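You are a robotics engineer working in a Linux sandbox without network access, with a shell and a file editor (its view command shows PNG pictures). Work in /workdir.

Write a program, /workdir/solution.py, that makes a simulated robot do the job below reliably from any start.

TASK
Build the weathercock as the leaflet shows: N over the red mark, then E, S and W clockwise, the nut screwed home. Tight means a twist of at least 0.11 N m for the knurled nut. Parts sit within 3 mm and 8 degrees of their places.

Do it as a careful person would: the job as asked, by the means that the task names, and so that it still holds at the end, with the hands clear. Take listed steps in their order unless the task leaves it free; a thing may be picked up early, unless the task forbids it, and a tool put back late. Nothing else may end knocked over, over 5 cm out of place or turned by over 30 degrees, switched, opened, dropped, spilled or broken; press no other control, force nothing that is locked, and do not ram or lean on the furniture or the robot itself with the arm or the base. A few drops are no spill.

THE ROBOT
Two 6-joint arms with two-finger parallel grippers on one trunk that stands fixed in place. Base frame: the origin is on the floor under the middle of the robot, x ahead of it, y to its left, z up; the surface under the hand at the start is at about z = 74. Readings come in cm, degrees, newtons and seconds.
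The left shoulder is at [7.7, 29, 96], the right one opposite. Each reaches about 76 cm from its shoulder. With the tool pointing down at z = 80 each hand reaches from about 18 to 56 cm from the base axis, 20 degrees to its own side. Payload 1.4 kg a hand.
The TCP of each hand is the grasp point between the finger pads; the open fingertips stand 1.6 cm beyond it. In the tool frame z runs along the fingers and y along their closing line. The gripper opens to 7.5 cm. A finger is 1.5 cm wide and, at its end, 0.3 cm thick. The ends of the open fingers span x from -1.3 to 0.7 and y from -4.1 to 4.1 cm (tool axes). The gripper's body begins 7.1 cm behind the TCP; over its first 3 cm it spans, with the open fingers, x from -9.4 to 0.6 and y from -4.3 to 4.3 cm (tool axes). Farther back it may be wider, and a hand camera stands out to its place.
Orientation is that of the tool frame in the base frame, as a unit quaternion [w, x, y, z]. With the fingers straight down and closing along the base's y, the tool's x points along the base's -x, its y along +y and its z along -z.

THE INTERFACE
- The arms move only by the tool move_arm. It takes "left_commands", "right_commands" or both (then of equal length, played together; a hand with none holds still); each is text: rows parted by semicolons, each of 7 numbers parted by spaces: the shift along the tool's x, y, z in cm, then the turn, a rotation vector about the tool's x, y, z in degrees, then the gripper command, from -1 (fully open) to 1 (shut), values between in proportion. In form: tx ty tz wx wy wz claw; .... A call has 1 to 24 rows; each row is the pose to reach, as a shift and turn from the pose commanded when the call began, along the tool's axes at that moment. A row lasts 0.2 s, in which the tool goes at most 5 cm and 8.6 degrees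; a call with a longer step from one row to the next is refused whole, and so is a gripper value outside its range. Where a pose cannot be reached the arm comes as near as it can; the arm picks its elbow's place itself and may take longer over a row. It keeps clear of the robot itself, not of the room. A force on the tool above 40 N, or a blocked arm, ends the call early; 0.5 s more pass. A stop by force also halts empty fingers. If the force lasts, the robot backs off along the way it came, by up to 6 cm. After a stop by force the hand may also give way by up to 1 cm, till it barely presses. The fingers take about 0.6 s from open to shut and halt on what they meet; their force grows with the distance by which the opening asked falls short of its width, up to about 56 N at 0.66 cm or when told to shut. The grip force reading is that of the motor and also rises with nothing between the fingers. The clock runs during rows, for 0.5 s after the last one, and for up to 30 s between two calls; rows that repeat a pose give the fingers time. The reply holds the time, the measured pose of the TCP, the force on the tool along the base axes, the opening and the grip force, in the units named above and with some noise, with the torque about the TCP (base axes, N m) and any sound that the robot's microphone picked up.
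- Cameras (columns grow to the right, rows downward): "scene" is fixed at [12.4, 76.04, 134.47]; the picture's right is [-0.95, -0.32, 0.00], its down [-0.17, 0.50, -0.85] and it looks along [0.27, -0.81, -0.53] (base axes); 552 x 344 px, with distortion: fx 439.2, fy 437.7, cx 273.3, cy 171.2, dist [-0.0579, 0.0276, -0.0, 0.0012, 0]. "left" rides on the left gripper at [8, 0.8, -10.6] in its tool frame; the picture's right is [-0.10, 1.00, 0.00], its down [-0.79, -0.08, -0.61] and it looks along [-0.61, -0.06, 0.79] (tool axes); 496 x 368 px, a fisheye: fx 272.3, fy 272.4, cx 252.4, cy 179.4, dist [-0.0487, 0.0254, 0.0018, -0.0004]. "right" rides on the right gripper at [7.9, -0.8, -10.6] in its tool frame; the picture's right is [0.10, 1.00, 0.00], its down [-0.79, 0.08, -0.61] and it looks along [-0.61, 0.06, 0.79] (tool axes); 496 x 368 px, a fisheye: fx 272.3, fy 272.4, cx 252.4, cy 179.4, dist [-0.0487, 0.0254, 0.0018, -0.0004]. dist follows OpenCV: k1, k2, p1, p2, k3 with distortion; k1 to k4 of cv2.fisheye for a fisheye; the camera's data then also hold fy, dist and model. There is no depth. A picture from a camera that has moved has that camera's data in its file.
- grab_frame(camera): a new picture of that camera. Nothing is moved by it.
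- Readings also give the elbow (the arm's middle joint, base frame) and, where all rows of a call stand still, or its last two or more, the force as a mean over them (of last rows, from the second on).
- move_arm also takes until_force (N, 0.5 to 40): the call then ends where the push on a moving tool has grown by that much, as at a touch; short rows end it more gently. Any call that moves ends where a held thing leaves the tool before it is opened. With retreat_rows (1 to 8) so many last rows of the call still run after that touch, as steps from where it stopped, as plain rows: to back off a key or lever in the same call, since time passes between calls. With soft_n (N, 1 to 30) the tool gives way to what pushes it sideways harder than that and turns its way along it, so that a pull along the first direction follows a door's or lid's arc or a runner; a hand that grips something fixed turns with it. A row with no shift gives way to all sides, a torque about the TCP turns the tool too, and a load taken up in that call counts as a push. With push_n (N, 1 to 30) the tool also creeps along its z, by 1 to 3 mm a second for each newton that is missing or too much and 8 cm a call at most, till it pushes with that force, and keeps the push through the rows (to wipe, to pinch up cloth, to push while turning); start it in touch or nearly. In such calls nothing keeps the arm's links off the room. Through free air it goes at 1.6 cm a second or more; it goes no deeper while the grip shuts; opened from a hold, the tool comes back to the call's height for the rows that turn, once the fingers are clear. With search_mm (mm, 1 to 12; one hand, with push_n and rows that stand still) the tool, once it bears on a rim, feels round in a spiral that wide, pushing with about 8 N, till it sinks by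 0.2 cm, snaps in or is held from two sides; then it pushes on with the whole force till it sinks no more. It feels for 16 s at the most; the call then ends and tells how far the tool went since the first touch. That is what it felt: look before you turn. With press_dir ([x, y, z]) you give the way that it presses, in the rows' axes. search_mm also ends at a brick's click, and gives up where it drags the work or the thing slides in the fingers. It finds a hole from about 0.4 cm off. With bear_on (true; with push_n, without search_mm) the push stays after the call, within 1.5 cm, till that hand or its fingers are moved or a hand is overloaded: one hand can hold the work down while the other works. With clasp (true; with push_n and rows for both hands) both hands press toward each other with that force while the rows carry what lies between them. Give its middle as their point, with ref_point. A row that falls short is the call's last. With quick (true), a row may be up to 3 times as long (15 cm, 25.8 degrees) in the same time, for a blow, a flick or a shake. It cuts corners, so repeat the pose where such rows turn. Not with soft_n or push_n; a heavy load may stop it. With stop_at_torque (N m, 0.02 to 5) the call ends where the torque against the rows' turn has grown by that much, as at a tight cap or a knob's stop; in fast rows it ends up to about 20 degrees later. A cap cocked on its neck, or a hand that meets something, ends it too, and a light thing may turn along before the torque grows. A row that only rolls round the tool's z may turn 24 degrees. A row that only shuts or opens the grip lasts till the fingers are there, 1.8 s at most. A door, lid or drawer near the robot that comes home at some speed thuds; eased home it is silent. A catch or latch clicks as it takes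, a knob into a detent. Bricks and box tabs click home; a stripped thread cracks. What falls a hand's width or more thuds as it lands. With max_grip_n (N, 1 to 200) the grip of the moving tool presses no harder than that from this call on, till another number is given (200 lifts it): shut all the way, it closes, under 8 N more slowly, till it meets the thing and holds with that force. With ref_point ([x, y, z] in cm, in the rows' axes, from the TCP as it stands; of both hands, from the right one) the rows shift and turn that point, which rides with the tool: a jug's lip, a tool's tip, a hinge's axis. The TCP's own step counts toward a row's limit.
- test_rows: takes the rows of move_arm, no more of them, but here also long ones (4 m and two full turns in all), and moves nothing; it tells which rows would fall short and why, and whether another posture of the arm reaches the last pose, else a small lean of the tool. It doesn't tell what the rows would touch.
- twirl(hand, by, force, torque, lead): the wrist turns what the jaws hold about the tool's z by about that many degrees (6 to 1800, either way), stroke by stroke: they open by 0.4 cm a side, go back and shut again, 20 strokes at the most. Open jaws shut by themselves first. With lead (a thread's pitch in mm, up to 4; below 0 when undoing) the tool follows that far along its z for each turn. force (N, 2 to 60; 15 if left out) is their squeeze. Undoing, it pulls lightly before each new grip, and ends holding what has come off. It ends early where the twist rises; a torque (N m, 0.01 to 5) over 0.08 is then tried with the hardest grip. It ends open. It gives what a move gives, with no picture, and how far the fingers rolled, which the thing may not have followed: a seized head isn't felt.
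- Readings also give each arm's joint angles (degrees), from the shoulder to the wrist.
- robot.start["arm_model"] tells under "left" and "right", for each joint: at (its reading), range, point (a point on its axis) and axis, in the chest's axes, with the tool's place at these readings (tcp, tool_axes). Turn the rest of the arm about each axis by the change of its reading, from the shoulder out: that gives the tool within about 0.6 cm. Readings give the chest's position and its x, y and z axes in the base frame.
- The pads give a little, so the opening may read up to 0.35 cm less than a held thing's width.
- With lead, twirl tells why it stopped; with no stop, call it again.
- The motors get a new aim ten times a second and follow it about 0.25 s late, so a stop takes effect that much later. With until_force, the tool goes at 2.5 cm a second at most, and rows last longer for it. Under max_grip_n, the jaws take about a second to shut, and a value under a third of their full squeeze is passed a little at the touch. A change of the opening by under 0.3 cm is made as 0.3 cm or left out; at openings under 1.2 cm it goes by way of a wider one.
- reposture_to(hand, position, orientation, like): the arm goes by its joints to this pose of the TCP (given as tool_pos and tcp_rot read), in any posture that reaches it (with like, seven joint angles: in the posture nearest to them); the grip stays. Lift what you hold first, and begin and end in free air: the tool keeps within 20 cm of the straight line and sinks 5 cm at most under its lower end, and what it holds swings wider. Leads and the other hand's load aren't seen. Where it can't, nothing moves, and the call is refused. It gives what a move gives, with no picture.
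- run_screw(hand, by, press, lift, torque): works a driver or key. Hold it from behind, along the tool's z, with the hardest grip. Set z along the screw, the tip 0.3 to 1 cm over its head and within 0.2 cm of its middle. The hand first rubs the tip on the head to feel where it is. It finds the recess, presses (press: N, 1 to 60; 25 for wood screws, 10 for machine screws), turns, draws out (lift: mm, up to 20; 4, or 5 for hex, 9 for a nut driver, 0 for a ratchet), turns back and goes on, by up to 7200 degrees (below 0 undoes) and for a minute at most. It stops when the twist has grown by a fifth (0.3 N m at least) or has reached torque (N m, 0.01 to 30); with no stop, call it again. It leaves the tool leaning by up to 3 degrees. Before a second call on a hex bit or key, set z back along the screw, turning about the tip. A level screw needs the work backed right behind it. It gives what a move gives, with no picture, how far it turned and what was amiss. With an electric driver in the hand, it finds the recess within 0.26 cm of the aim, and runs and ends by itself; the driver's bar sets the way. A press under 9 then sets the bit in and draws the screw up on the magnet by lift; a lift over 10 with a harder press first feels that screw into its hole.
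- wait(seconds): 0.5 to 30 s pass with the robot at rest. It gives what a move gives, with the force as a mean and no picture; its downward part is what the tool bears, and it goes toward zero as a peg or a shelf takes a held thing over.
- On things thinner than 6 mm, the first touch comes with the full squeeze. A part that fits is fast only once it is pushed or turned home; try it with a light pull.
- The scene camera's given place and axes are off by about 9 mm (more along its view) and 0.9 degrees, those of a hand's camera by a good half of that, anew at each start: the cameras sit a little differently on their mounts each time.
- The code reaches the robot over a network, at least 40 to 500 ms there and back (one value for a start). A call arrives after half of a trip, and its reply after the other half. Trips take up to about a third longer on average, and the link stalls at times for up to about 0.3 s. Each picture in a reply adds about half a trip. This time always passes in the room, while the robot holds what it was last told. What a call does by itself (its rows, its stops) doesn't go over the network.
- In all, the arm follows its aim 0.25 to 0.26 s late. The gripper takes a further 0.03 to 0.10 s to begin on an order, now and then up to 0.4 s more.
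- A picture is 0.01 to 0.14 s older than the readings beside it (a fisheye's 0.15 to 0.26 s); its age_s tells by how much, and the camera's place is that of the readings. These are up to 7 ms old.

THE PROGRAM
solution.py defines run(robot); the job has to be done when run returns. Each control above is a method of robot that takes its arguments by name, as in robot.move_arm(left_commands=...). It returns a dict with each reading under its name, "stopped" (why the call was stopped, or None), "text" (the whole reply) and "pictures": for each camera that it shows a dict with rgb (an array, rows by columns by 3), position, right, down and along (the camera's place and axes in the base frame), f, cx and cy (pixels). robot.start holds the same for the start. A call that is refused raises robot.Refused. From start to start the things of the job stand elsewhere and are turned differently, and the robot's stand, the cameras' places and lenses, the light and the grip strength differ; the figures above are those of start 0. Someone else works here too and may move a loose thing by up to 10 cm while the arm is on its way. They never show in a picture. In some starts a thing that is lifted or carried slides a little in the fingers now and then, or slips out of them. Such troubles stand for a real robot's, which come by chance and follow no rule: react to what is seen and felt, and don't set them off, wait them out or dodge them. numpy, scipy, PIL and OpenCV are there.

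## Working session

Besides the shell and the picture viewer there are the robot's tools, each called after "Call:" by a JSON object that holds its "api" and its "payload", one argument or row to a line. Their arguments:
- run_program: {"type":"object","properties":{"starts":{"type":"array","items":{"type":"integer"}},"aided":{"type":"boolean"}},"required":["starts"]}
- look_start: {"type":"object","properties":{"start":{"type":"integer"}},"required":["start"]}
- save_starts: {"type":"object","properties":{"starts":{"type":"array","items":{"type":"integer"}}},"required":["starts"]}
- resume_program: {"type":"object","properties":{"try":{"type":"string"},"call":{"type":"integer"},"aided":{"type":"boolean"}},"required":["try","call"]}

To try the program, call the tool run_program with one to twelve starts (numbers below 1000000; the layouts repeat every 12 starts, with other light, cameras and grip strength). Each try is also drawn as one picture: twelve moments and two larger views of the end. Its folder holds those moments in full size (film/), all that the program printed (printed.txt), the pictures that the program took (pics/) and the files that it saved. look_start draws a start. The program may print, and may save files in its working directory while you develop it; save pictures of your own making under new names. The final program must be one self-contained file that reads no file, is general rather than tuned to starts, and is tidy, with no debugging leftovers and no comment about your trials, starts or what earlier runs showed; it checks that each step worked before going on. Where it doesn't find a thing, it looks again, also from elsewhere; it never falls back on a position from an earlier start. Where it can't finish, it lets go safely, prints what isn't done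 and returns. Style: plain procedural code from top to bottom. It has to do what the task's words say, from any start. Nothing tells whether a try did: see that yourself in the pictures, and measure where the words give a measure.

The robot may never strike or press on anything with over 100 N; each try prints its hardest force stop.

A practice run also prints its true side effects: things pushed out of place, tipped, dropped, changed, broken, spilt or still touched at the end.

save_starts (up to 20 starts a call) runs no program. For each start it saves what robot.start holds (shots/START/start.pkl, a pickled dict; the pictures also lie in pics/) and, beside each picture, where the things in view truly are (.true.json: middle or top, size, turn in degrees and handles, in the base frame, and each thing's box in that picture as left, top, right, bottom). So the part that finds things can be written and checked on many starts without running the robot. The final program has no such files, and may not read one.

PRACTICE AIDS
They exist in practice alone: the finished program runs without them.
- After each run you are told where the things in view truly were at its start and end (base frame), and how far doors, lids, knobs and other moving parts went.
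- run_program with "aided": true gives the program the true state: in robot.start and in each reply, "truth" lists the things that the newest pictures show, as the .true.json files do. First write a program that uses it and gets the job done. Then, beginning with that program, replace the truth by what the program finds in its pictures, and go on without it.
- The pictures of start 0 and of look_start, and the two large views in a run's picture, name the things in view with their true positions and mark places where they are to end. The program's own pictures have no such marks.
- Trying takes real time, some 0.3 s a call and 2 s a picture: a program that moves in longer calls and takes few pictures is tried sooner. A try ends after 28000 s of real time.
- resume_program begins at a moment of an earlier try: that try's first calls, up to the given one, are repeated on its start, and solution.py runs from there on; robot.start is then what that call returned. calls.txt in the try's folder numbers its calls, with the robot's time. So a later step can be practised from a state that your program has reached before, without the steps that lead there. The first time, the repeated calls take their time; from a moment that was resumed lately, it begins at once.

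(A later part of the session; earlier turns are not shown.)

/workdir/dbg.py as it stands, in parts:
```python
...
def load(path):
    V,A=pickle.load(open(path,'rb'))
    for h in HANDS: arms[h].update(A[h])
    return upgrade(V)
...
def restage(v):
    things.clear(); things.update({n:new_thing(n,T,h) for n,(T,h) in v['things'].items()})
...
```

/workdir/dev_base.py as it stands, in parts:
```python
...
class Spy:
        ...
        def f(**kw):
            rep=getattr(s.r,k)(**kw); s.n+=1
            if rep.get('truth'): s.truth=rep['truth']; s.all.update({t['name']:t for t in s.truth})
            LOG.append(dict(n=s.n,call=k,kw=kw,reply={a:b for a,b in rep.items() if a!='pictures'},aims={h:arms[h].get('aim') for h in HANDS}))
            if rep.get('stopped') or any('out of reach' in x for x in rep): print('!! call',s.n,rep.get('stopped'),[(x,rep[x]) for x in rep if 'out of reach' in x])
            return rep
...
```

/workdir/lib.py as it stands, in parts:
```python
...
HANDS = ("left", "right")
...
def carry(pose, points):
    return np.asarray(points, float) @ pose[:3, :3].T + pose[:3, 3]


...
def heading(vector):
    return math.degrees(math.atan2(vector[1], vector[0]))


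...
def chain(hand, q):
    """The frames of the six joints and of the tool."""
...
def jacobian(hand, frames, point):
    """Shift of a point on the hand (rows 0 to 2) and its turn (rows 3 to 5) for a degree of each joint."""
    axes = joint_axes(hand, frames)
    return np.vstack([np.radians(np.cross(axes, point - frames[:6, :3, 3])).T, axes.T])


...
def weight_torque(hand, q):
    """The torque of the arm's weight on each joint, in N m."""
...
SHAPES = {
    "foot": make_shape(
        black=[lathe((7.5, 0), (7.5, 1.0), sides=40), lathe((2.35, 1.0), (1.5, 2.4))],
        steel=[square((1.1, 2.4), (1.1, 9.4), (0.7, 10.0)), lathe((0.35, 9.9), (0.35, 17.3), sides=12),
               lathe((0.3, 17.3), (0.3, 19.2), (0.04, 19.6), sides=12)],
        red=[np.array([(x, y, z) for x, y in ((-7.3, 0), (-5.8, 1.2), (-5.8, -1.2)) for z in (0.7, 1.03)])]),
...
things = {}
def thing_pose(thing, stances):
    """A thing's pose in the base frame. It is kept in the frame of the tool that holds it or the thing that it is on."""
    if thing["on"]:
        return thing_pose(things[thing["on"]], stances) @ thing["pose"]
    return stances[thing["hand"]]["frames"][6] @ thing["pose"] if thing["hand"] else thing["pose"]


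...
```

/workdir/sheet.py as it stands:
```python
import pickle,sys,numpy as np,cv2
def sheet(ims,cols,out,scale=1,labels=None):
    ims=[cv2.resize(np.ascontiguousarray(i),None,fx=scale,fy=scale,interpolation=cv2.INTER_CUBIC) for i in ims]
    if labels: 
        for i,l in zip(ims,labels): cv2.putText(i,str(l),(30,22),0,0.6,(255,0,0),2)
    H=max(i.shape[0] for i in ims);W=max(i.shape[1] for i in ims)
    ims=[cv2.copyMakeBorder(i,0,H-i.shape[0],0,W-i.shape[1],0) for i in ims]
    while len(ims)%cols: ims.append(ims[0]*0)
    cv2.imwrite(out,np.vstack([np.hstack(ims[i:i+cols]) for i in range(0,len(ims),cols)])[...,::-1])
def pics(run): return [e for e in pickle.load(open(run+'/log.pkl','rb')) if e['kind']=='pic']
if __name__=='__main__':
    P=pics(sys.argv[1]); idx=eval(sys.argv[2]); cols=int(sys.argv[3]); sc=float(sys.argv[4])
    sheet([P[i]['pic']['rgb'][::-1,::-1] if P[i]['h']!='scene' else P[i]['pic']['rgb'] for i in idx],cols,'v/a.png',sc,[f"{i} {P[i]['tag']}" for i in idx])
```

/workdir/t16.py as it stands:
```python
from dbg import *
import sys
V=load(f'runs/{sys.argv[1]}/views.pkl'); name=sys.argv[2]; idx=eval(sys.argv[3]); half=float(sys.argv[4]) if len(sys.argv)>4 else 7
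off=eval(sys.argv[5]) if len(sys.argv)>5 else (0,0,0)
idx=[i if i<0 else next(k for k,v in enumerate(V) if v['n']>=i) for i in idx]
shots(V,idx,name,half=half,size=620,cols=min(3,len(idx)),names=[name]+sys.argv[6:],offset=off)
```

View /workdir/v/a.png

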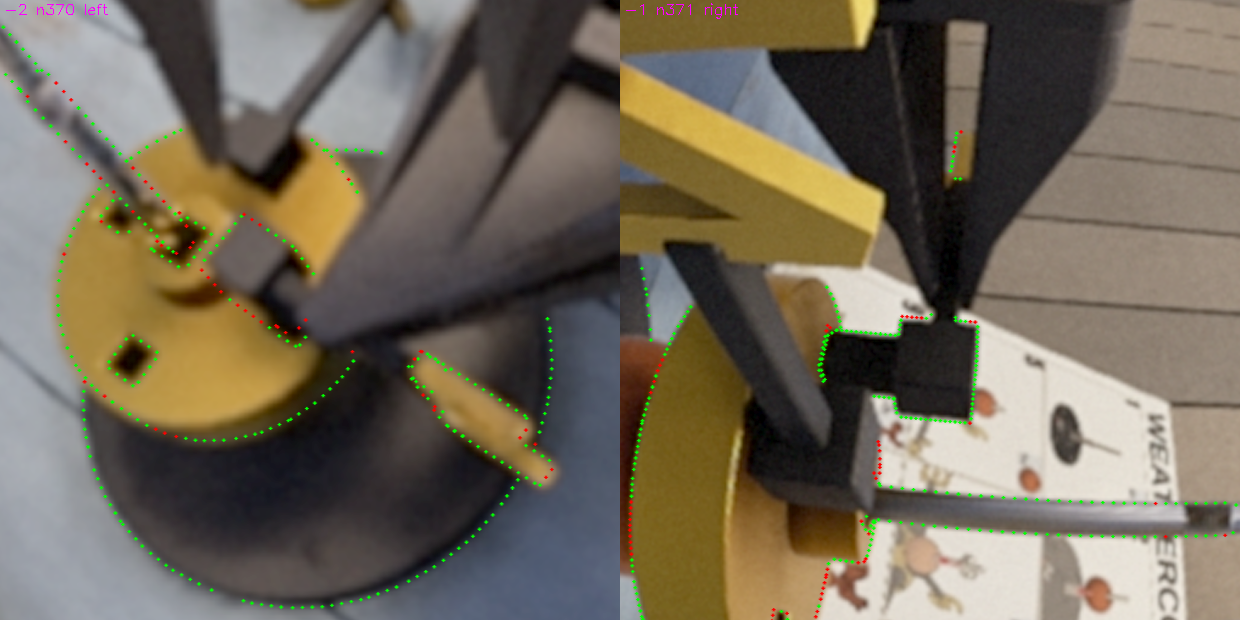

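```bash
cd /workdir; cat > t17.py <<'EOF'
from dbg import *
import sys
run=sys.argv[1]; name=sys.argv[2]; first=int(sys.argv[3])
V=load(f'runs/{run}/views.pkl')
LN={'N':'north arm','E':'east arm','S':'south arm','W':'west arm'}
hubT=None
for i,v in enumerate(V):
    tr={t['name']:t for t in v['truth'] or []}
    if 'compass hub' in tr: hubT=tr['compass hub']
    if v['n']<first or LN[name] not in tr: continue
    restage(v); t=things[name]
    if not t['hand']: continue
    P=thing_pose(t,v['stances']); H=things['hub']['pose']
    e=tr[LN[name]]
    c=carry(P,t['shape']['middle'])
    est=(c-H[:3,3])[:2]; tru=np.array(e['centre'][:2])-hubT['centre'][:2]
    print(v['n'],v['hand'][0],'est c-hub',est,'yaw %.1f'%heading(P[:3,0]),'hub %.1f'%heading(H[:3,0]),'| true',tru,e['yaw'],e['tilt'],'hub',hubT['yaw'],hubT['centre'],'tool az %.1f'%heading(v['stances'][t['hand']]['frames'][6][:3,2]))
print(e, SHAPES[name]['middle'])
EOF
python3 t17.py 028_start1 E 270 | awk 'NR%2==0'; python3 t17.py 028_start8 E 266 | awk 'NR%2==0';  python3 t17.py 028_start12 E 252 | awk 'NR%2==0'
```

```text
275 r est c-hub [0.21 6.61] yaw 87.3 hub -92.6 | true [0.3 6.7] 88.0 2 hub -93.0 [54.0, 1.0, 82.5] tool az 1.6
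281 r est c-hub [0.46 6.67] yaw 85.0 hub -92.6 | true [0.5 6.7] 84.0 1 hub -93.0 [54.0, 1.0, 82.5] tool az -1.9
291 r est c-hub [0.49 6.65] yaw 85.2 hub -92.8 | true [0.5 6.7] 84.0 1 hub -93.0 [54.0, 1.0, 82.5] tool az -2.0
301 r est c-hub [0.55 6.5 ] yaw 84.0 hub -93.2 | true [0.5 6.5] 83.0 2 hub -94.0 [54.0, 1.0, 82.5] tool az -3.1
311 r est c-hub [0.53 6.63] yaw 83.7 hub -93.7 | true [0.5 6.7] 83.0 2 hub -92.0 [54.0, 1.0, 82.5] tool az -3.5
321 r est c-hub [0.28 6.65] yaw 85.3 hub -92.0 | true [0.3 6.7] 84.0 2 hub -90.0 [54.0, 1.0, 82.5] tool az -1.9
331 r est c-hub [0.13 6.5 ] yaw 87.1 hub -90.2 | true [0.1 6.6] 86.0 2 hub -88.0 [54.0, 1.0, 82.5] tool az -0.2
341 r est c-hub [-0.02  6.62] yaw 89.5 hub -88.4 | true [0.  6.8] 89.0 1 hub -89.0 [54.0, 1.0, 82.5] tool az 2.3
351 r est c-hub [-0.06  6.72] yaw 88.8 hub -88.8 | true [-0.1  6.8] 88.0 1 hub -88.0 [54.0, 1.0, 82.5] tool az 1.6
361 r est c-hub [-0.22  6.66] yaw 89.5 hub -88.2 | true [-0.3  6.7] 88.0 2 hub -88.0 [54.0, 1.0, 82.5] tool az 1.9
371 r est c-hub [-0.19  6.5 ] yaw 89.1 hub -88.0 | true [-0.3  6.6] 88.0 1 hub -89.0 [54.0, 1.0, 82.5] tool az 1.4
272 r est c-hub [0.03 6.54] yaw 89.2 hub -91.0 | true [-0.2  6.5] 90.0 1 hub -90.0 [54.0, 1.0, 82.5] tool az 2.4
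278 r est c-hub [0.35 6.48] yaw 87.0 hub -90.5 | true [0.1 6.4] 87.0 0 hub -90.0 [54.0, 1.0, 82.5] tool az -0.1
288 r est c-hub [-0.16  6.89] yaw 89.9 hub -88.2 | true [-0.4  6.9] 90.0 0 hub -86.0 [54.0, 1.0, 82.5] tool az 2.8
298 r est c-hub [-0.35  6.61] yaw 90.4 hub -87.4 | true [-0.6  6.6] 90.0 0 hub -86.0 [54.0, 1.0, 82.5] tool az 2.3
308 r est c-hub [-0.3   6.63] yaw 90.6 hub -87.2 | true [-0.6  6.6] 90.0 0 hub -86.0 [54.0, 1.0, 82.5] tool az 2.6
318 r est c-hub [-0.41  6.65] yaw 91.3 hub -86.9 | true [-0.7  6.6] 91.0 1 hub -86.0 [54.0, 1.0, 82.5] tool az 3.6
328 r est c-hub [-0.2   6.57] yaw 90.0 hub -87.6 | true [-0.5  6.5] 89.0 1 hub -86.0 [54.0, 1.0, 82.5] tool az 1.5
338 r est c-hub [-0.15  6.67] yaw 90.3 hub -87.8 | true [-0.4  6.7] 91.0 0 hub -86.0 [54.0, 1.0, 82.5] tool az 3.0
348 r est c-hub [-0.14  6.7 ] yaw 90.7 hub -87.2 | true [-0.4  6.7] 91.0 1 hub -86.0 [54.0, 1.0, 82.5] tool az 3.3
358 r est c-hub [-0.24  6.48] yaw 90.3 hub -87.4 | true [-0.5  6.5] 91.0 0 hub -86.0 [54.0, 1.0, 82.5] tool az 3.0
368 r est c-hub [-0.42  6.67] yaw 90.8 hub -86.9 | true [-0.7  6.7] 91.0 0 hub -86.0 [54.0, 1.0, 82.5] tool az 3.2
258 r est c-hub [0.23 6.61] yaw 85.2 hub -94.5 | true [0.  6.7] 87.0 1 hub -3.0 [54.0, -4.1, 82.5] tool az -4.2
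264 r est c-hub [0.83 6.35] yaw 82.6 hub -94.7 | true [0.8 6.4] 83.0 1 hub -3.0 [54.0, -4.1, 82.5] tool az -7.9
274 r est c-hub [0.56 6.75] yaw 83.1 hub -94.4 | true [0.4 6.7] 83.0 2 hub 0.0 [54.0, -4.0, 82.5] tool az -7.7
284 r est c-hub [0.37 6.59] yaw 84.1 hub -93.3 | true [0.3 6.5] 83.0 1 hub 1.0 [54.0, -4.0, 82.5] tool az -7.1
294 r est c-hub [0.42 6.52] yaw 84.0 hub -93.0 | true [0.3 6.5] 83.0 1 hub 1.0 [54.0, -4.0, 82.5] tool az -7.0
304 r est c-hub [0.35 6.55] yaw 85.5 hub -91.9 | true [0.2 6.6] 85.0 1 hub 2.0 [54.0, -4.1, 82.5] tool az -5.6
314 r est c-hub [0.28 6.63] yaw 86.3 hub -91.0 | true [0.2 6.7] 86.0 1 hub 1.0 [54.0, -4.0, 82.5] tool az -4.5
324 r est c-hub [0.02 6.56] yaw 87.7 hub -89.8 | true [-0.2  6.7] 87.0 2 hub 4.0 [54.0, -4.1, 82.5] tool az -3.8
334 r est c-hub [-0.12  6.69] yaw 88.0 hub -89.4 | true [-0.2  6.8] 87.0 2 hub 4.0 [54.0, -4.1, 82.5] tool az -3.4
344 r est c-hub [-0.16  6.71] yaw 89.0 hub -88.5 | true [-0.3  6.7] 88.0 2 hub 4.0 [54.0, -4.1, 82.5] tool az -2.9
354 r est c-hub [-0.31  6.58] yaw 89.7 hub -87.4 | true [-0.5  6.6] 88.0 1 hub 4.0 [54.0, -4.1, 82.5] tool az -2.4
```

```bash
cd /workdir; for s in 1 8 12; do echo start $s; sed -n '/E r seat/,$p' runs/028_start$s/printed.txt | grep -E "entered|eased" | sed 's/^ *//' | awk '{printf "%s%s", ($2=="entered"?"\n":" | "), $0}' | sed 's/\[[0-9]*\] eased//g' | tail -11; done; grep -h -B1 -A1 "entered" runs/028_start{3,5,6,10}/printed.txt | grep -E "entered" | wc -l; for s in 3 4 5 6 7 10 11; do echo == $s; grep -E "seat t[0-9]+ az[-0-9^]+ p[0-9.]+ c[0-9.]+ r[0-9]+$|entered" runs/028_start$s/printed.txt | grep -v ">" | sed 's/^ *//' | awk '{printf "%s%s", ($2=="entered"?" | ":"\n"), $0}' | sed 's/\[[0-9]*\] entered//g'; done
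```

```text
start 1

[281] entered [ 0.11  0.03 -0.08] |  [0.12 0.05 0.59] |  [0.09 0.04 0.55] |  [0.07 0.03 0.55]
[291] entered [ 0.11  0.01 -0.32] |  [ 0.12 -0.    0.31] |  [0.12 0.02 0.32] |  [0.11 0.01 0.29]
[301] entered [ 0.04 -0.14  0.02] |  [0.06 0.1  0.57] |  [0.06 0.09 0.55] |  [0.04 0.05 0.53]
[311] entered [ 0.08  0.   -0.09] |  [-0.01  0.06  0.58] |  [-0.01  0.13  0.54] |  [-0.03  0.13  0.52]
[321] entered [ 0.12  0.01 -0.08] |  [0.04 0.15 0.6 ] |  [-0.    0.14  0.52] |  [-0.    0.15  0.52]
[331] entered [ 0.06 -0.13  0.02] |  [0.05 0.09 0.57] |  [-0.02  0.15  0.57] |  [-0.04  0.09  0.54]
[341] entered [ 0.07 -0.01 -0.43] |  [0.07 0.01 0.21] |  [0.06 0.01 0.21] |  [0.04 0.01 0.18]
[351] entered [ 0.05  0.08 -0.03] |  [0.07 0.05 0.59] |  [0.07 0.05 0.62] |  [0.08 0.05 0.62]
[361] entered [-0.06  0.07  0.03] |  [-0.04  0.06  0.63] |  [-0.02  0.07  0.65] |  [-0.    0.08  0.62]
[371] entered [-0.1  -0.1   0.01] |  [-0.03  0.02  0.64] |  [-0.02  0.03  0.62] |  [0.04 0.1  0.6 ]start 8

[278] entered [ 0.34 -0.29 -0.06] |  [0.01 0.07 0.59] |  [0.01 0.16 0.52] |  [-0.01  0.08  0.48]
[288] entered [ 0.21  0.32 -0.03] |  [0.02 0.12 0.57] |  [-0.04  0.04  0.58] |  [-0.04  0.04  0.54]
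[298] entered [-0.07 -0.01 -0.04] |  [0.03 0.1  0.6 ] |  [0.04 0.1  0.59] |  [0.   0.09 0.57]
[308] entered [-0.09 -0.02 -0.05] |  [-0.02  0.06  0.63] |  [-0.02  0.08  0.62] |  [-0.03  0.08  0.57]
[318] entered [-0.05  0.07 -0.01] |  [0.06 0.07 0.62] |  [0.05 0.09 0.61] |  [0.03 0.06 0.6 ]
[328] entered [-0.11 -0.08  0.  ] |  [-0.    0.09  0.66] |  [-0.02  0.11  0.64] |  [-0.03  0.1   0.63]
[338] entered [ 0.03 -0.01 -0.03] |  [0.03 0.01 0.62] |  [0.07 0.11 0.65] |  [0.02 0.03 0.61]
[348] entered [ 0.16  0.11 -0.07] |  [0.12 0.1  0.55] |  [0.13 0.1  0.52] |  [0.12 0.11 0.53]
[358] entered [ 0.06 -0.11 -0.01] |  [0.07 0.01 0.62] |  [-0.03  0.14  0.61] |  [-0.06  0.11  0.59]
[368] entered [-0.32  0.01  0.01] |  [-0.11  0.35  0.64] |  [-0.02  0.28  0.63] |  [-0.01  0.13  0.6 ]start 12

[264] entered [ 0.37 -0.31 -0.02] |  [0.11 0.15 0.47] |  [0.06 0.13 0.45] |  [0.05 0.13 0.42]
[274] entered [ 0.09  0.07 -0.09] |  [0.05 0.14 0.55] |  [0.03 0.15 0.54] |  [0.01 0.14 0.5 ]
[284] entered [-0.1  -0.05  0.  ] |  [0.01 0.14 0.58] |  [-0.01  0.13  0.55] |  [-0.02  0.12  0.55]
[294] entered [ 0.02 -0.12 -0.  ] |  [0.03 0.18 0.55] |  [-0.02  0.16  0.53] |  [-0.04  0.25  0.53]
[304] entered [ 0.04 -0.1  -0.01] |  [-0.    0.13  0.52] |  [-0.02  0.13  0.49] |  [-0.03  0.13  0.48]
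[314] entered [ 0.21  0.06 -0.13] |  [0.06 0.17 0.52] |  [0.04 0.15 0.5 ] |  [0.   0.15 0.46]
[324] entered [-0.07 -0.05 -0.01] |  [-0.01  0.13  0.61] |  [0.01 0.13 0.6 ] |  [0.   0.12 0.54]
[334] entered [-0.01  0.1  -0.  ] |  [0.   0.11 0.63] |  [0.01 0.14 0.62] |  [-0.08  0.35  0.56]
[344] entered [ 0.    0.1  -0.02] |  [-0.    0.11  0.62] |  [-0.03  0.07  0.6 ] |  [-0.02  0.1   0.56]
[354] entered [-0.13 -0.03 -0.02] |  [-0.03  0.07  0.61] |  [-0.01  0.11  0.6 ] |  [-0.01  0.15  0.57]19
== 3

[92] large ball l seat t61 az-29 p2.3 c0.2 r47 |  [ 0.03 -0.17 -1.02]
[131] hub l seat t52 az-29 p2.4 c3.0 r43 |  [-0.05  0.07 -0.94]== 4

[90] large ball r seat t58 az33 p2.3 c0.8 r46 |  [-0.05 -0.09 -0.99]
[132] hub l seat t61 az-58 p2.4 c3.0 r40 |  [-0.09  0.05 -0.98]
[190] N r seat t91 az83 p3.0 c4.0 r7== 5

[91] large ball l seat t54 az-43 p2.3 c0.2 r43 |  [ 0.1  -0.02 -1.02]
[136] hub l seat t52 az-11 p2.4 c3.0 r44 |  [-0.22  0.14 -1.11]
[197] N r seat t92 az72 p3.0 c4.0 r17 |  [-0.1  -0.05 -0.97]
[248] E l seat t53 az-2 p1.5 c8.0 r46 |  [ 0.23 -0.09 -0.05] |  [ 0.1   0.03 -0.83]== 6

[88] large ball l seat t42 az-91^ p2.3 c0.2 r20 |  [-0.01  0.15 -0.8 ]== 7

[91] large ball l seat t61 az-41 p2.3 c0.2 r44 |  [ 0.01 -0.02 -1.01]
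[134] hub l seat t50 az-32 p2.4 c3.0 r39 |  [ 0.01  0.09 -1.12]== 10

[91] large ball r seat t59 az31 p2.3 c0.8 r44 |  [ 0.04  0.07 -1.  ]
[136] hub l seat t46 az-41 p2.4 c3.0 r38 |  [-0.07  0.27 -1.35]
[193] N r seat t53 az88 p1.5 c8.0 r32 |  [-0.02 -0.01 -0.73]
[223] E l seat t30 az-90^ p0.8 c3.0 r13 |  [-0.08 -0.01 -0.77]
[272] S l seat t90 az-72 p2.2 c3.5 r18 |  [ 0.   -0.04 -0.54] |  [ 0.02 -0.12 -0.59]
[342] W r seat t65 az88 p0.8 c3.0 r22 |  [-0.06 -0.02 -0.83]
[375] small ball r seat t54 az38 p1.6 c0.2 r39 |  [ 0.11 -0.04 -0.6 ]
[417] ring l seat t53 az-32 p0.5 c3.0 r41 |  [ 0.05 -0.05 -1.14]
[457] arrow r seat t42 az62 p1.2 c0.2 r25 |  [ 0.12  0.07 -0.5 ]
[497] nut r seat t56 az32 p0.7 c3.0 r38 |  [-0.03 -0.11 -1.22]== 11

[89] large ball l seat t42 az-90^ p2.3 c0.2 r18 |  [-0.32  0.04 -1.95]
[139] hub l seat t52 az-8 p2.4 c3.0 r49 |  [-0.05  0.04 -0.87]
[201] N r seat t92 az82 p3.0 c4.0 r10 |  [-0.05  0.22  0.01] |  [-0.05 -0.07 -1.  ]
[250] E l seat t2 az111 p0.8 c0.8 r12 |  [-0.3  -0.04 -0.09]
[284] S l seat t90 az-67 p3.0 c4.0 r11 |  [-0.14  0.   -0.01]
[339] W r seat t69 az91 p0.8 c3.0 r24 |  [ 0.42 -0.02 -0.04] |  [-0.07 -0.02 -1.04]
```

```bash
cd /workdir; cat > t18.py <<'EOF'
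from dbg import *
import sys
run=sys.argv[1]; hand=sys.argv[2]; a,b=int(sys.argv[3]),int(sys.argv[4])
L=pickle.load(open(f'runs/{run}/log.pkl','rb'))
for e,nx in zip(L,L[1:]):
    if a<=e['n']<=b and e['call']=='move_arm' and hand+'_commands' in e['kw']:
        r=e['reply']; q=np.array(r[hand+'_joint angles'])[[0,1,3,4,5,6]]; aim=nx['aims'][hand]
        print(e['n'],'t%.1f'%r['time'],'q',q,'aim-q',aim-q,'dpos',chain(hand,aim)[6][:3,3]-r[hand+'_tool_pos'],'F',r[hand+'_contact_force'],r[hand+'_torque'])
EOF
python3 t18.py 028_start1 right 276 304; grep -n "search_mm\|push_n" *.py | grep -v "^lib\|^solution" | head
```

```text
276 t692.8 q [ 52.6  64.5  87.7 -58.6 138.4 -83. ] aim-q [-0.16 -1.52  0.58 -0.27 -0.25  0.61] dpos [ 0.18 -0.07  1.23] F [2.0, 2.7, -3.4] [-0.07, 0.06, -0.02]
277 t694.9 q [ 53.   67.1  85.8 -59.  140.  -84. ] aim-q [ 0.24  0.81 -0.95 -0.48  0.72 -0.31] dpos [-0.09  0.13 -0.12] F [-2.3, -3.3, 2.6] [0.05, 0.02, 0.03]
278 t697.0 q [ 53.4  69.7  82.4 -59.2 142.3 -84.8] aim-q [ 0.18  0.76 -0.61 -1.05  0.22 -0.86] dpos [-0.1   0.17 -0.12] F [-3.2, -6.2, 3.7] [-0.02, 0.09, 0.09]
279 t699.6 q [ 53.7  74.9  75.8 -61.9 145.9 -88.6] aim-q [ 0.47  1.55 -0.56 -0.28  0.35 -0.2 ] dpos [-0.45  0.22 -1.11] F [-1.4, -5.1, 3.6] [0.03, 0.01, 0.04]
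282 t701.5 q [ 53.7  75.6  75.1 -62.8 146.3 -89.3] aim-q [0.58 1.12 0.14 0.53 0.13 0.17] dpos [-0.57  0.19 -1.34] F [1.6, 0.1, 0.7] [-0.07, 0.04, 0.03]
283 t702.6 q [ 53.7  75.6  75.1 -62.8 146.3 -89.5] aim-q [ 0.69  1.39  0.14  0.53  0.35 -0.02] dpos [-0.67  0.17 -1.51] F [-0.3, -2.6, 3.3] [-0.05, -0.03, 0.06]
284 t703.7 q [ 53.7  75.7  75.1 -62.8 146.3 -89.8] aim-q [0.77 1.53 0.14 0.53 0.47 0.02] dpos [-0.74  0.14 -1.72] F [0.3, -1.5, 4.2] [-0.05, 0.0, 0.04]
285 t705.2 q [ 53.7  73.7  76.  -62.2 146.3 -90.1] aim-q [ 0.21 -1.45  0.36  0.54  0.44 -0.22] dpos [-0.12  0.19  1.08] F [2.0, 3.3, -2.7] [0.04, 0.01, 0.01]
286 t709.0 q [ 52.8  64.6  87.2 -57.7 139.3 -83.1] aim-q [-0.4  -1.73  0.9   0.58 -0.76  0.6 ] dpos [ 0.26 -0.17  0.93] F [2.0, 3.9, -3.0] [-0.02, 0.01, -0.04]
287 t711.1 q [ 52.7  67.2  85.3 -58.6 140.4 -83.9] aim-q [-0.13  0.68 -0.57 -0.43  0.55 -0.32] dpos [ 0.12 -0.18 -0.16] F [-2.9, -3.5, 2.8] [0.03, 0.04, 0.04]
288 t713.4 q [ 53.   69.5  82.6 -58.9 142.  -84.8] aim-q [ 0.37  0.98 -0.92 -0.76  0.83 -0.68] dpos [-0.2   0.14 -0.2 ] F [-2.2, -3.4, 1.7] [0.05, 0.03, 0.06]
289 t716.3 q [ 53.6  75.1  75.6 -61.3 146.1 -88.3] aim-q [ 0.46  1.55 -0.75 -0.17  0.94 -0.23] dpos [-0.42  0.02 -1.04] F [-0.9, -3.6, 4.1] [0.01, 0.02, 0.1]
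292 t718.0 q [ 53.7  75.7  74.8 -61.6 146.5 -88.9] aim-q [0.48 1.22 0.05 0.01 0.67 0.17] dpos [-0.56  0.02 -1.23] F [0.6, -2.4, 2.7] [-0.06, 0.02, 0.08]
293 t719.1 q [ 53.7  75.7  74.8 -61.9 146.5 -88.9] aim-q [ 0.62  1.51  0.05  0.08  0.81 -0.08] dpos [-0.7   0.03 -1.45] F [0.3, -4.6, 3.5] [0.01, -0.05, 0.12]
294 t720.1 q [ 53.7  75.8  74.8 -62.  146.5 -89. ] aim-q [ 0.75  1.69  0.05  0.06  0.97 -0.26] dpos [-0.82  0.03 -1.64] F [-0.4, -2.4, 2.8] [-0.02, 0.01, 0.08]
295 t721.6 q [ 53.6  73.9  75.2 -61.3 146.6 -89.3] aim-q [ 0.27 -1.51  0.88  0.52  0.51 -0.19] dpos [-0.21  0.07  0.91] F [2.3, 1.9, -3.0] [0.1, -0.02, 0.02]
296 t725.7 q [ 52.8  64.5  87.2 -57.4 139.8 -82.8] aim-q [-0.3  -1.54  0.57  0.72 -0.53  0.5 ] dpos [ 0.19 -0.07  0.89] F [2.2, 2.0, -3.3] [0.0, -0.04, -0.04]
297 t727.8 q [ 53.1  67.5  84.5 -57.9 141.4 -83.5] aim-q [ 0.13  0.63 -0.32 -0.73  0.34 -0.66] dpos [-0.1   0.04 -0.21] F [-2.6, -2.6, 2.1] [0.03, 0.03, 0.02]
298 t729.6 q [ 53.3  69.8  81.9 -58.8 142.8 -85.1] aim-q [ 0.19  0.92 -0.61 -0.71  0.61 -0.56] dpos [-0.16  0.05 -0.33] F [-3.1, -3.8, 3.9] [0.0, -0.01, 0.05]
299 t732.3 q [ 53.6  75.5  74.6 -61.7 147.3 -89.1] aim-q [ 0.5   1.48 -0.19  0.29  0.23  0.35] dpos [-0.47  0.1  -1.44] F [-4.4, -5.7, 6.4] [-0.1, 0.09, 0.02]
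302 t734.1 q [ 53.7  75.7  74.5 -61.9 146.7 -89.3] aim-q [ 0.52  1.52 -0.09  0.49 -0.29  0.33] dpos [-0.47  0.25 -1.55] F [-0.5, -2.2, 2.9] [-0.1, 0.0, 0.03]
303 t735.1 q [ 53.7  76.2  74.4 -63.2 146.4 -90.4] aim-q [0.53 1.52 0.01 0.97 0.01 0.61] dpos [-0.51  0.15 -1.73] F [-0.5, -2.0, 4.4] [-0.04, 0.0, -0.03]
304 t736.2 q [ 53.7  76.5  74.2 -63.5 146.5 -90.9] aim-q [ 0.53  1.67  0.21  0.56 -0.09  0.48] dpos [-0.56  0.1  -1.93] F [-2.1, -4.3, 5.1] [-0.11, -0.01, 0.05]
```

```bash
cd /workdir; cat > t19.py <<'EOF'
from dbg import *
import sys
for run in ('028_start10','028_start11','028_start1'):
  L=pickle.load(open(f'runs/{run}/log.pkl','rb'))
  for hand in HANDS:
    X=[];Y=[];G=[]
    for e,nx in zip(L,L[1:]):
        if e['call']=='move_arm' and hand+'_commands' in e['kw']:
            r=e['reply']; q=np.array(r[hand+'_joint angles'])[[0,1,3,4,5,6]]; aim=nx['aims'][hand]
            fr=chain(hand,q); J=jacobian(hand,fr,fr[6][:3,3])
            tau=np.degrees(J[:3].T@np.array(r[hand+'_contact_force']))/100+J[3:].T@np.array(r[hand+'_torque'])
            X.append(aim-q);Y.append(tau);G.append(weight_torque(hand,q))
    X=np.array(X);Y=np.array(Y);G=np.array(G); out=[]
    for j in range(6):
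        ok=abs(X[:,j])<4
        A=np.c_[X[ok,j],np.ones(ok.sum())]; c=np.linalg.lstsq(A,Y[ok,j],rcond=None)[0]; out.append('%.3f(%.2f,r%.2f)'%(c[0],c[1],np.std(A@c-Y[ok,j])))
    print(run,hand,len(X),*out)
EOF
python3 t19.py
```

```text
028_start10 left 501 -1.782(0.11,r0.65) 0.007(0.20,r0.60) -1.141(0.18,r0.87) 0.458(0.16,r0.73) 0.223(0.04,r0.23) -0.221(0.01,r0.13)
028_start10 right 202 -0.511(-0.01,r0.40) -0.364(0.02,r0.68) -1.266(-0.05,r0.69) 0.149(0.14,r0.67) -0.004(0.01,r0.16) -0.072(-0.01,r0.09)
028_start11 left 156 -0.470(0.10,r0.49) -0.416(0.12,r0.82) -1.032(0.08,r0.89) 0.041(0.19,r0.78) -0.022(-0.02,r0.25) -0.094(-0.01,r0.14)
028_start11 right 109 -0.828(-0.01,r0.46) -0.769(0.04,r0.64) -0.814(0.03,r0.74) -0.172(0.03,r0.57) -0.003(-0.06,r0.27) -0.055(0.01,r0.12)
028_start1 left 101 -0.473(0.09,r0.41) -0.421(0.08,r0.77) -1.266(0.27,r0.86) 0.018(0.24,r0.81) -0.019(-0.03,r0.17) -0.120(-0.01,r0.11)
028_start1 right 177 -1.365(-0.00,r0.53) -0.980(0.01,r0.64) -0.585(-0.08,r0.60) 0.015(-0.03,r0.52) 0.338(0.03,r0.41) -0.051(-0.03,r0.15)
```

```bash
cd /workdir; tail -12 runs/028_start10/printed.txt | cut -c1-250; tail -12 runs/028_start10/calls.txt | cut -c1-200; python3 - <<'EOF'
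import pickle
L=pickle.load(open('runs/028_start10/log.pkl','rb'))
last=None
for e in L:
    for t in e['reply'].get('truth') or []:
        if 'cockerel' in t['name']:
            k=(t['centre'],t['yaw'],t['tilt'])
            if k!=last: print(e['n'],e['call'],k)
            last=k; ln=e['n']
    if e['n']>890: print(e['n'],e['call'],e['reply'].get('time'),e['reply'].get('left_tool_pos'),e['reply'].get('right_tool_pos'),e['reply'].get('left_contact_force'),[t['name'][:12] for t in e['reply'].get('truth') or []])
print(L[-2]['reply']['text'])
EOF
python3 t16.py 028_start10 cockerel "[-1]" 16; ls runs/028_start10 runs/028_start10/film
```

```text
CHECKPOINT cockerel 889
  [889] cockerel r rest(base 39,-6) t33 az-17 p5.2 c0.0 r47 > l rest(base 39,-6) t61 az-18 p5.2 c0.0 r48 > l seat t60 az-68 p5.2 c0.0 r33
  [893] in hand 0.96 [-0.14  0.04  0.21] [ 0.3  2.3 -0.4] s0.66/132 like 0.90 T[38.9, -6.7, 83.2] y-18 t1
  [895] lower [0.14 0.08 0.03] 0.4 [-1.5, 0.0, 1.2]
  [898] lies [ 0.03  0.17 -0.  ] [-0.1  0.   0.7] s0.67/146 like 0.92 T[39.0, -6.6, 79.1] y-17 t0
CHECKPOINT cockerel 898
  [898] cockerel l start t61 az-17 p5.2 c0.0 r47 > l seat t60 az-68 p5.2 c0.0 r33
  [904] seen 5.0 [ 0.06 -0.27 -0.01] [-0.  -0.  -4.2] s0.26/148 like 0.21 T[36.3, -6.9, 78.9] y-21 t31
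Trouble: the cockerel is not where it was.
CHECKPOINT trouble 904
Not done: cockerel.
cpu 181 ..................................................................................................................................................................................................................................................
896 2064.1 s move_arm
897 2066.9 s move_arm
898 2067.3 s grab_frame
899 2073.9 s move_arm
900 2077.8 s move_arm
901 2085.7 s move_arm
902 2091.4 s move_arm
903 2093.6 s move_arm
904 2094.0 s grab_frame
905 2100.8 s move_arm
906 2106.5 s move_arm
907 2108.2 s move_arm
1 move_arm ([48.1, -25.3, 79.1], 2.0, 0)
887 move_arm ([48.1, -25.2, 79.2], 3.0, 1)
888 move_arm ([47.7, -25.3, 82.7], 3.0, 1)
890 move_arm ([47.8, -25.3, 82.8], 3.0, 1)
891 move_arm 2053.3 [27.49, 44.94, 101.95] [48.28, -25.29, 83.02] [2.6, 0.1, 1.7] ['large copper', 'compass hub', 'north arm', 'east arm', 'south arm', 'west arm', 'small copper', 'bearing ring', 'wind arrow', 'copper cocke', 'knurled nut', 'weathercock ', 'leaflet']
892 move_arm ([38.9, -6.7, 83.2], -18.0, 1)
892 move_arm 2057.7 [27.47, 44.93, 101.94] [39.23, -6.42, 83.56] [1.8, 1.3, 0.3] ['large copper', 'compass hub', 'north arm', 'east arm', 'south arm', 'west arm', 'small copper', 'bearing ring', 'wind arrow', 'copper cocke', 'knurled nut', 'weathercock ', 'leaflet']
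893 grab_frame None None None None ['large copper', 'compass hub', 'north arm', 'east arm', 'south arm', 'west arm', 'small copper', 'bearing ring', 'wind arrow', 'copper cocke', 'knurled nut', 'weathercock ', 'leaflet']
894 move_arm ([38.8, -6.5, 80.4], -18.0, 3)
894 move_arm 2060.3 [27.46, 44.93, 101.93] [39.12, -6.22, 80.78] [1.2, 0.8, 2.6] ['large copper', 'compass hub', 'north arm', 'east arm', 'south arm', 'west arm', 'small copper', 'bearing ring', 'wind arrow', 'copper cocke', 'knurled nut', 'weathercock ', 'leaflet']
895 move_arm ([38.7, -6.6, 79.3], -18.0, 3)
895 move_arm 2062.4 [27.45, 44.92, 101.92] [39.1, -6.36, 79.74] [1.2, 0.4, 1.4] ['large copper', 'compass hub', 'north arm', 'east arm', 'south arm', 'west arm', 'small copper', 'bearing ring', 'wind arrow', 'copper cocke', 'knurled nut', 'weathercock ', 'leaflet']
896 move_arm ([39.0, -6.7, 79.1], -17.0, 0)
896 move_arm 2064.1 [27.44, 44.92, 101.91] [39.09, -6.36, 79.73] [2.7, 0.4, 1.5] ['large copper', 'compass hub', 'north arm', 'east arm', 'south arm', 'west arm', 'small copper', 'bearing ring', 'wind arrow', 'copper cocke', 'knurled nut', 'weathercock ', 'leaflet']
897 move_arm ([39.0, -6.6, 79.1], -17.0, 0)
897 move_arm 2066.9 [27.45, 44.9, 101.87] [36.52, -5.61, 83.8] [2.0, 1.5, 0.6] ['large copper', 'compass hub', 'north arm', 'east arm', 'south arm', 'west arm', 'small copper', 'bearing ring', 'wind arrow', 'copper cocke', 'knurled nut', 'weathercock ']
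898 grab_frame None None None None ['large copper', 'compass hub', 'north arm', 'east arm', 'south arm', 'west arm', 'small copper', 'bearing ring', 'wind arrow', 'copper cocke', 'knurled nut', 'weathercock ']
899 move_arm 2073.9 [27.42, 44.89, 101.85] [38.38, -34.34, 96.82] [1.8, 0.6, 1.3] ['large copper', 'compass hub', 'north arm', 'east arm', 'south arm', 'west arm', 'small copper', 'bearing ring', 'wind arrow', 'copper cocke', 'knurled nut', 'weathercock ']
900 move_arm 2077.8 [27.41, 44.88, 101.84] [27.57, -45.01, 101.72] [0.8, 0.6, 0.5] ['large copper', 'compass hub', 'north arm', 'east arm', 'south arm', 'west arm', 'small copper', 'bearing ring', 'wind arrow', 'copper cocke', 'knurled nut']
901 move_arm 2085.7 [34.44, 36.28, 83.52] [27.56, -45.03, 101.75] [0.5, 1.1, 0.0] ['large copper', 'compass hub', 'north arm', 'east arm', 'south arm', 'west arm', 'small copper', 'bearing ring', 'wind arrow', 'copper cocke', 'knurled nut', 'weathercock ']
902 move_arm 2091.4 [40.14, -5.85, 92.76] [27.55, -45.04, 101.8] [-0.9, 1.1, -0.8] ['large copper', 'compass hub', 'north arm', 'east arm', 'south arm', 'west arm', 'small copper', 'bearing ring', 'wind arrow', 'copper cocke', 'knurled nut', 'weathercock ', 'leaflet']
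903 move_arm ([36.3, -6.9, 78.9], -21.0, 31)
903 move_arm 2093.6 [34.82, -6.04, 82.54] [27.55, -45.05, 101.81] [-0.8, 0.2, 2.6] ['large copper', 'compass hub', 'north arm', 'east arm', 'south arm', 'west arm', 'small copper', 'bearing ring', 'wind arrow', 'copper cocke', 'knurled nut', 'weathercock ']
904 grab_frame None None None None ['large copper', 'compass hub', 'north arm', 'east arm', 'south arm', 'west arm', 'small copper', 'bearing ring', 'wind arrow', 'copper cocke', 'knurled nut', 'weathercock ']
905 move_arm ([32.6, -10.2, 75.1], -65.0, 98)
905 move_arm 2100.8 [44.88, 20.46, 91.46] [27.54, -45.07, 101.85] [-1.8, 0.5, -2.7] ['large copper', 'compass hub', 'north arm', 'east arm', 'south arm', 'west arm', 'small copper', 'bearing ring', 'wind arrow', 'copper cocke', 'knurled nut', 'weathercock ']
906 move_arm 2106.5 [28.89, 43.84, 100.54] [27.52, -45.08, 101.88] [-0.3, -0.8, -1.9] ['large copper', 'compass hub', 'north arm', 'east arm', 'south arm', 'west arm', 'small copper', 'bearing ring', 'wind arrow', 'copper cocke', 'knurled nut']
907 move_arm 2108.2 [27.61, 45.14, 101.54] [27.52, -45.08, 101.88] [-0.6, -0.8, -2.5] ['large copper', 'compass hub', 'north arm', 'east arm', 'south arm', 'west arm', 'small copper', 'bearing ring', 'wind arrow', 'copper cocke', 'knurled nut']
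time: 2106.5
left_tool_pos: [28.89, 43.84, 100.54]
left_tcp_rot: [0.202, -0.279, 0.937, 0.056]
left_contact_force: [-0.3, -0.8, -1.9]
left_torque: [0.0, -0.06, 0.04]
left_finger_gap: 2.42
left_gripper_force: 0.1
left_joint angles: [-31.3, -13.6, 0.0, 111.4, 57.9, 90.3, 1.9]
left_elbow: [2.4, 27.81, 121.69]
right_tool_pos: [27.52, -45.08, 101.88]
right_tcp_rot: [0.209, 0.294, 0.93, -0.065]
right_contact_force: [1.5, 0.1, -0.4]
right_torque: [-0.01, -0.03, -0.07]
right_finger_gap: 2.36
right_gripper_force: 0.0
right_joint angles: [-35.1, -15.2, 0.0, 109.8, 60.0, 89.9, 0.1]
right_elbow: [2.01, -27.21, 121.5]
left joints allow a turn about the tool's z of: [130.0, -120.0]
chest position: [-0.0, 0.01, 95.99]
chest axes: [[1.0, 0.0, 0.0], [0.0, 1.0, 0.0], [0.0, 0.0, 1.0]]
runs/028_start10:
calls.txt
cp_121.pkl
cp_136.pkl
cp_163.pkl
cp_174.pkl
cp_182.pkl
cp_193.pkl
cp_214.pkl
cp_223.pkl
cp_244.pkl
cp_254.pkl
cp_262.pkl
cp_272.pkl
cp_305.pkl
cp_324.pkl
cp_333.pkl
cp_342.pkl
cp_364.pkl
cp_375.pkl
cp_403.pkl
cp_417.pkl
cp_442.pkl
cp_457.pkl
cp_484.pkl
cp_497.pkl
cp_518.pkl
cp_82.pkl
cp_880.pkl
cp_889.pkl
cp_898.pkl
cp_904.pkl
cp_91.pkl
film
film.png
log.pkl
pics
printed.txt
solution.py
views.pkl

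runs/028_start10/film:
00_0s.png
01_58s.png
02_115s.png
03_177s.png
04_313s.png
05_485s.png
06_749s.png
07_982s.png
08_1209s.png
09_1415s.png
10_1739s.png
11_2108s.png
```

View /workdir/v/a.png

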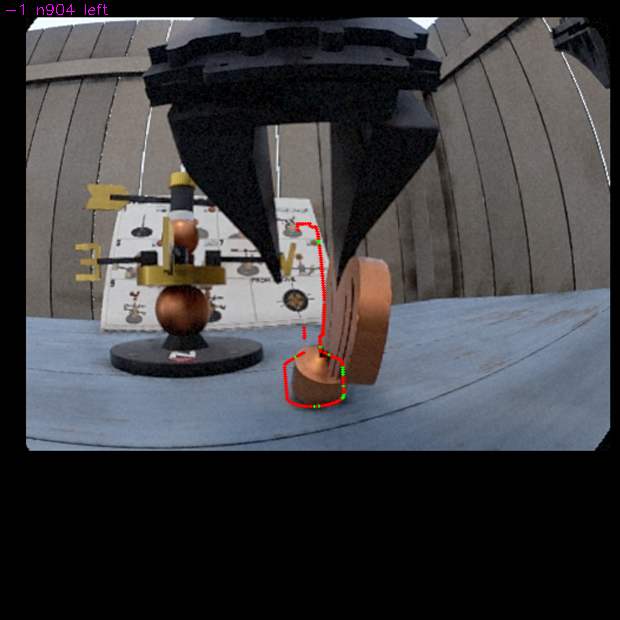

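```bash
cd /workdir; ls -l --time-style=full-iso runs/028_start10/cp_* | awk '{print $7,$9}' | sort | sed 's/\..* runs.*cp_/ /' | tr '\n' ' '; echo; for s in 1 2 3 4 5 6 7 8 9 10 11 12; do echo $s $(ls -l --time-style=full-iso runs/028_start$s/solution.py runs/028_start$s/log.pkl | awk '{print substr($7,1,8)}' | tr '\n' ' ') $(tail -1 runs/028_start$s/calls.txt); done; cat > t20.py <<'EOF'
import pickle,sys
run,word,a=sys.argv[1],sys.argv[2],int(sys.argv[3]); b=int(sys.argv[4]) if len(sys.argv)>4 else 99999
L=pickle.load(open(f'runs/{run}/log.pkl','rb'))
for e in L:
    r=e['reply']
    if a<=e['n']<=b and e['call']!='grab_frame':
        h='left' if 'left_commands' in e['kw'] else 'right'
        t=[(t['centre'],t['yaw'],t['tilt']) for t in r.get('truth') or [] if word in t['name']]
        print(e['n'],r['time'],h[0],r[h+'_tool_pos'],'gap',r[h+'_finger_gap'],r[h+'_gripper_force'],t,r['stopped'] or '',[l for l in r['text'].split('\n') if 'sound' in l or 'hear' in l])
EOF
python3 t20.py 028_start4 north 178 192; python3 t20.py 028_start7 north 160 172; python3 t20.py 028_start2 hub 140 150;  python3 t20.py 028_start11 "small" 364 373
```

```text
05:50:43 82.pkl 05:51:43 91.pkl 05:53:08 121.pkl 05:54:10 136.pkl 05:55:48 163.pkl 05:56:30 174.pkl 05:57:13 182.pkl 05:57:49 193.pkl 05:58:55 214.pkl 05:59:17 223.pkl 06:00:31 244.pkl 06:01:10 254.pkl 06:01:51 262.pkl 06:02:10 272.pkl 06:04:08 305.pkl 06:05:19 324.pkl 06:06:12 333.pkl 06:06:35 342.pkl 06:07:50 364.pkl 06:08:19 375.pkl 06:10:36 403.pkl 06:11:06 417.pkl 06:12:59 442.pkl 06:13:40 457.pkl 06:16:01 484.pkl 06:16:34 497.pkl 06:17:50 518.pkl 06:46:14 880.pkl 06:46:43 889.pkl 06:47:15 898.pkl 06:47:39 904.pkl 
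1 06:07:32 05:39:12 380 874.4 s move_arm
2 05:54:55 05:39:46 154 431.4 s move_arm
3 05:58:38 05:39:11 288 627.5 s move_arm
4 05:58:13 05:39:44 193 504.6 s move_arm
5 06:02:31 05:39:11 292 741.7 s move_arm
6 05:52:03 05:39:11 128 365.3 s move_arm
7 05:56:21 05:40:18 173 447.2 s move_arm
8 06:07:59 05:40:19 377 873.3 s move_arm
9 05:52:34 05:40:17 97 319.2 s move_arm
10 06:47:52 05:39:44 907 2108.2 s move_arm
11 06:08:19 05:40:17 377 932.6 s move_arm
12 06:09:53 05:39:45 363 935.0 s move_arm
178 474.4 l [30.13, 43.8, 102.07] gap 4.57 0.0 [([37.9, -7.2, 74.6], -159.0, 90)]  []
179 476.6 l [27.51, 45.05, 101.61] gap 4.57 0.0 [([37.9, -7.2, 74.6], -159.0, 90)]  []
180 482.0 r [39.04, -12.23, 83.37] gap 1.86 0.0 [([37.9, -7.2, 74.6], -159.0, 90)]  []
181 484.0 r [36.65, -8.1, 80.51] gap 1.86 0.1 [([37.9, -7.2, 74.6], -159.0, 90)]  []
183 485.8 r [37.58, -7.66, 77.74] gap 1.86 0.0 [([37.9, -7.2, 74.6], -159.0, 90)]  []
185 487.7 r [38.15, -7.32, 75.86] gap 1.86 0.0 [([37.9, -7.2, 74.6], -159.0, 90)]  []
186 488.7 r [38.4, -7.32, 75.87] gap 1.86 0.0 [([37.9, -7.2, 74.6], -159.0, 90)]  []
187 489.7 r [38.23, -7.56, 75.85] gap 1.86 0.0 [([37.9, -7.2, 74.6], -159.0, 90)]  []
188 491.2 r [38.2, -7.61, 75.81] gap 0.48 53.3 [([38.0, -7.4, 74.6], -158.0, 90)]  []
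189 493.2 r [38.19, -7.67, 79.84] gap 0.48 53.2 [([37.9, -7.5, 78.6], -158.0, 90)]  []
191 497.6 r [45.73, -15.26, 82.03] gap 0.0 40.7 [([41.6, -11.2, 74.7], -156.0, 85)] stopped in row 10 (right hand): the held thing left the tool; the commanded pose is now the measured one []
192 503.0 r [29.32, -44.37, 101.02] gap 0.0 41.0 [([41.6, -11.1, 74.6], -156.0, 90)]  []
160 412.6 r [34.16, -41.24, 102.01] gap 7.5 0.1 [([65.8, 33.9, 74.6], 69.0, 90)]  []
161 415.1 r [27.49, -44.95, 101.72] gap 7.5 0.1 [([65.8, 33.9, 74.6], 69.0, 90)]  []
162 426.4 l [59.31, 25.13, 82.12] gap 3.05 0.1 [([65.8, 33.9, 74.6], 69.0, 90)]  []
163 428.9 l [60.91, 32.56, 79.67] gap 3.05 0.0 [([65.8, 33.9, 74.6], 69.0, 90)]  []
165 430.9 l [62.63, 31.64, 77.71] gap 3.05 0.2 [([65.8, 33.9, 74.6], 69.0, 90)]  []
167 433.0 l [63.79, 31.07, 76.01] gap 3.05 0.1 [([65.8, 33.9, 74.6], 69.0, 90)]  []
168 434.0 l [63.82, 30.93, 76.09] gap 3.05 0.1 [([65.8, 33.9, 74.6], 69.0, 90)]  []
169 435.0 l [63.91, 30.88, 76.15] gap 3.05 0.0 [([65.8, 33.9, 74.6], 69.0, 90)]  []
170 436.3 l [63.9, 30.88, 76.25] gap 1.48 55.4 [([65.8, 33.9, 74.6], 70.0, 90)]  []
171 438.4 l [64.07, 30.92, 80.34] gap 0.0 37.2 [([66.7, 33.4, 74.6], 81.0, 90)] stopped in row 6 (left hand): the held thing left the tool; the commanded pose is now the measured one []
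172 443.8 l [40.04, 45.36, 100.11] gap 0.0 37.6 [([66.7, 33.4, 74.6], 81.0, 90)]  []
142 377.7 r [52.68, 1.19, 80.85] gap 6.22 0.0 [([50.5, 45.9, 75.5], 4.0, 0)]  []
143 380.4 r [49.07, -1.0, 83.23] gap 6.22 0.0 [([50.5, 45.9, 75.5], 4.0, 0)]  []
146 386.9 l [33.34, 42.08, 101.8] gap 7.5 0.1 [([50.5, 45.9, 75.5], 4.0, 0)]  []
147 389.4 l [27.43, 44.95, 101.71] gap 7.5 0.0 [([50.5, 45.9, 75.5], 4.0, 0)]  []
148 412.6 l [45.91, 48.37, 80.3] gap 4.0 0.0 [([55.0, 51.2, 75.5], 4.0, 0)]  []
149 413.6 l [45.91, 48.37, 80.31] gap 4.0 0.0 [([55.0, 51.2, 75.5], 4.0, 0)]  []
365 884.9 r [53.63, 7.65, 85.13] gap 2.58 0.1 [([38.5, -3.0, 75.6], -31.0, 0)]  []
366 887.6 r [53.44, 3.02, 86.64] gap 2.58 0.1 [([38.5, -3.0, 75.6], -31.0, 0)]  []
369 894.2 l [34.33, 41.28, 98.83] gap 1.47 0.2 [([38.5, -3.0, 75.6], -31.0, 0)]  []
370 896.9 l [27.48, 45.04, 101.64] gap 1.47 0.1 [([38.5, -3.0, 75.6], -31.0, 0)]  []
371 904.7 l [45.72, 12.09, 92.87] gap 4.98 0.2 [([38.5, -3.0, 75.6], -31.0, 0)]  []
372 909.5 l [36.26, 0.58, 80.67] gap 4.98 0.1 [([40.9, -7.9, 75.6], -32.0, 0)]  []
```

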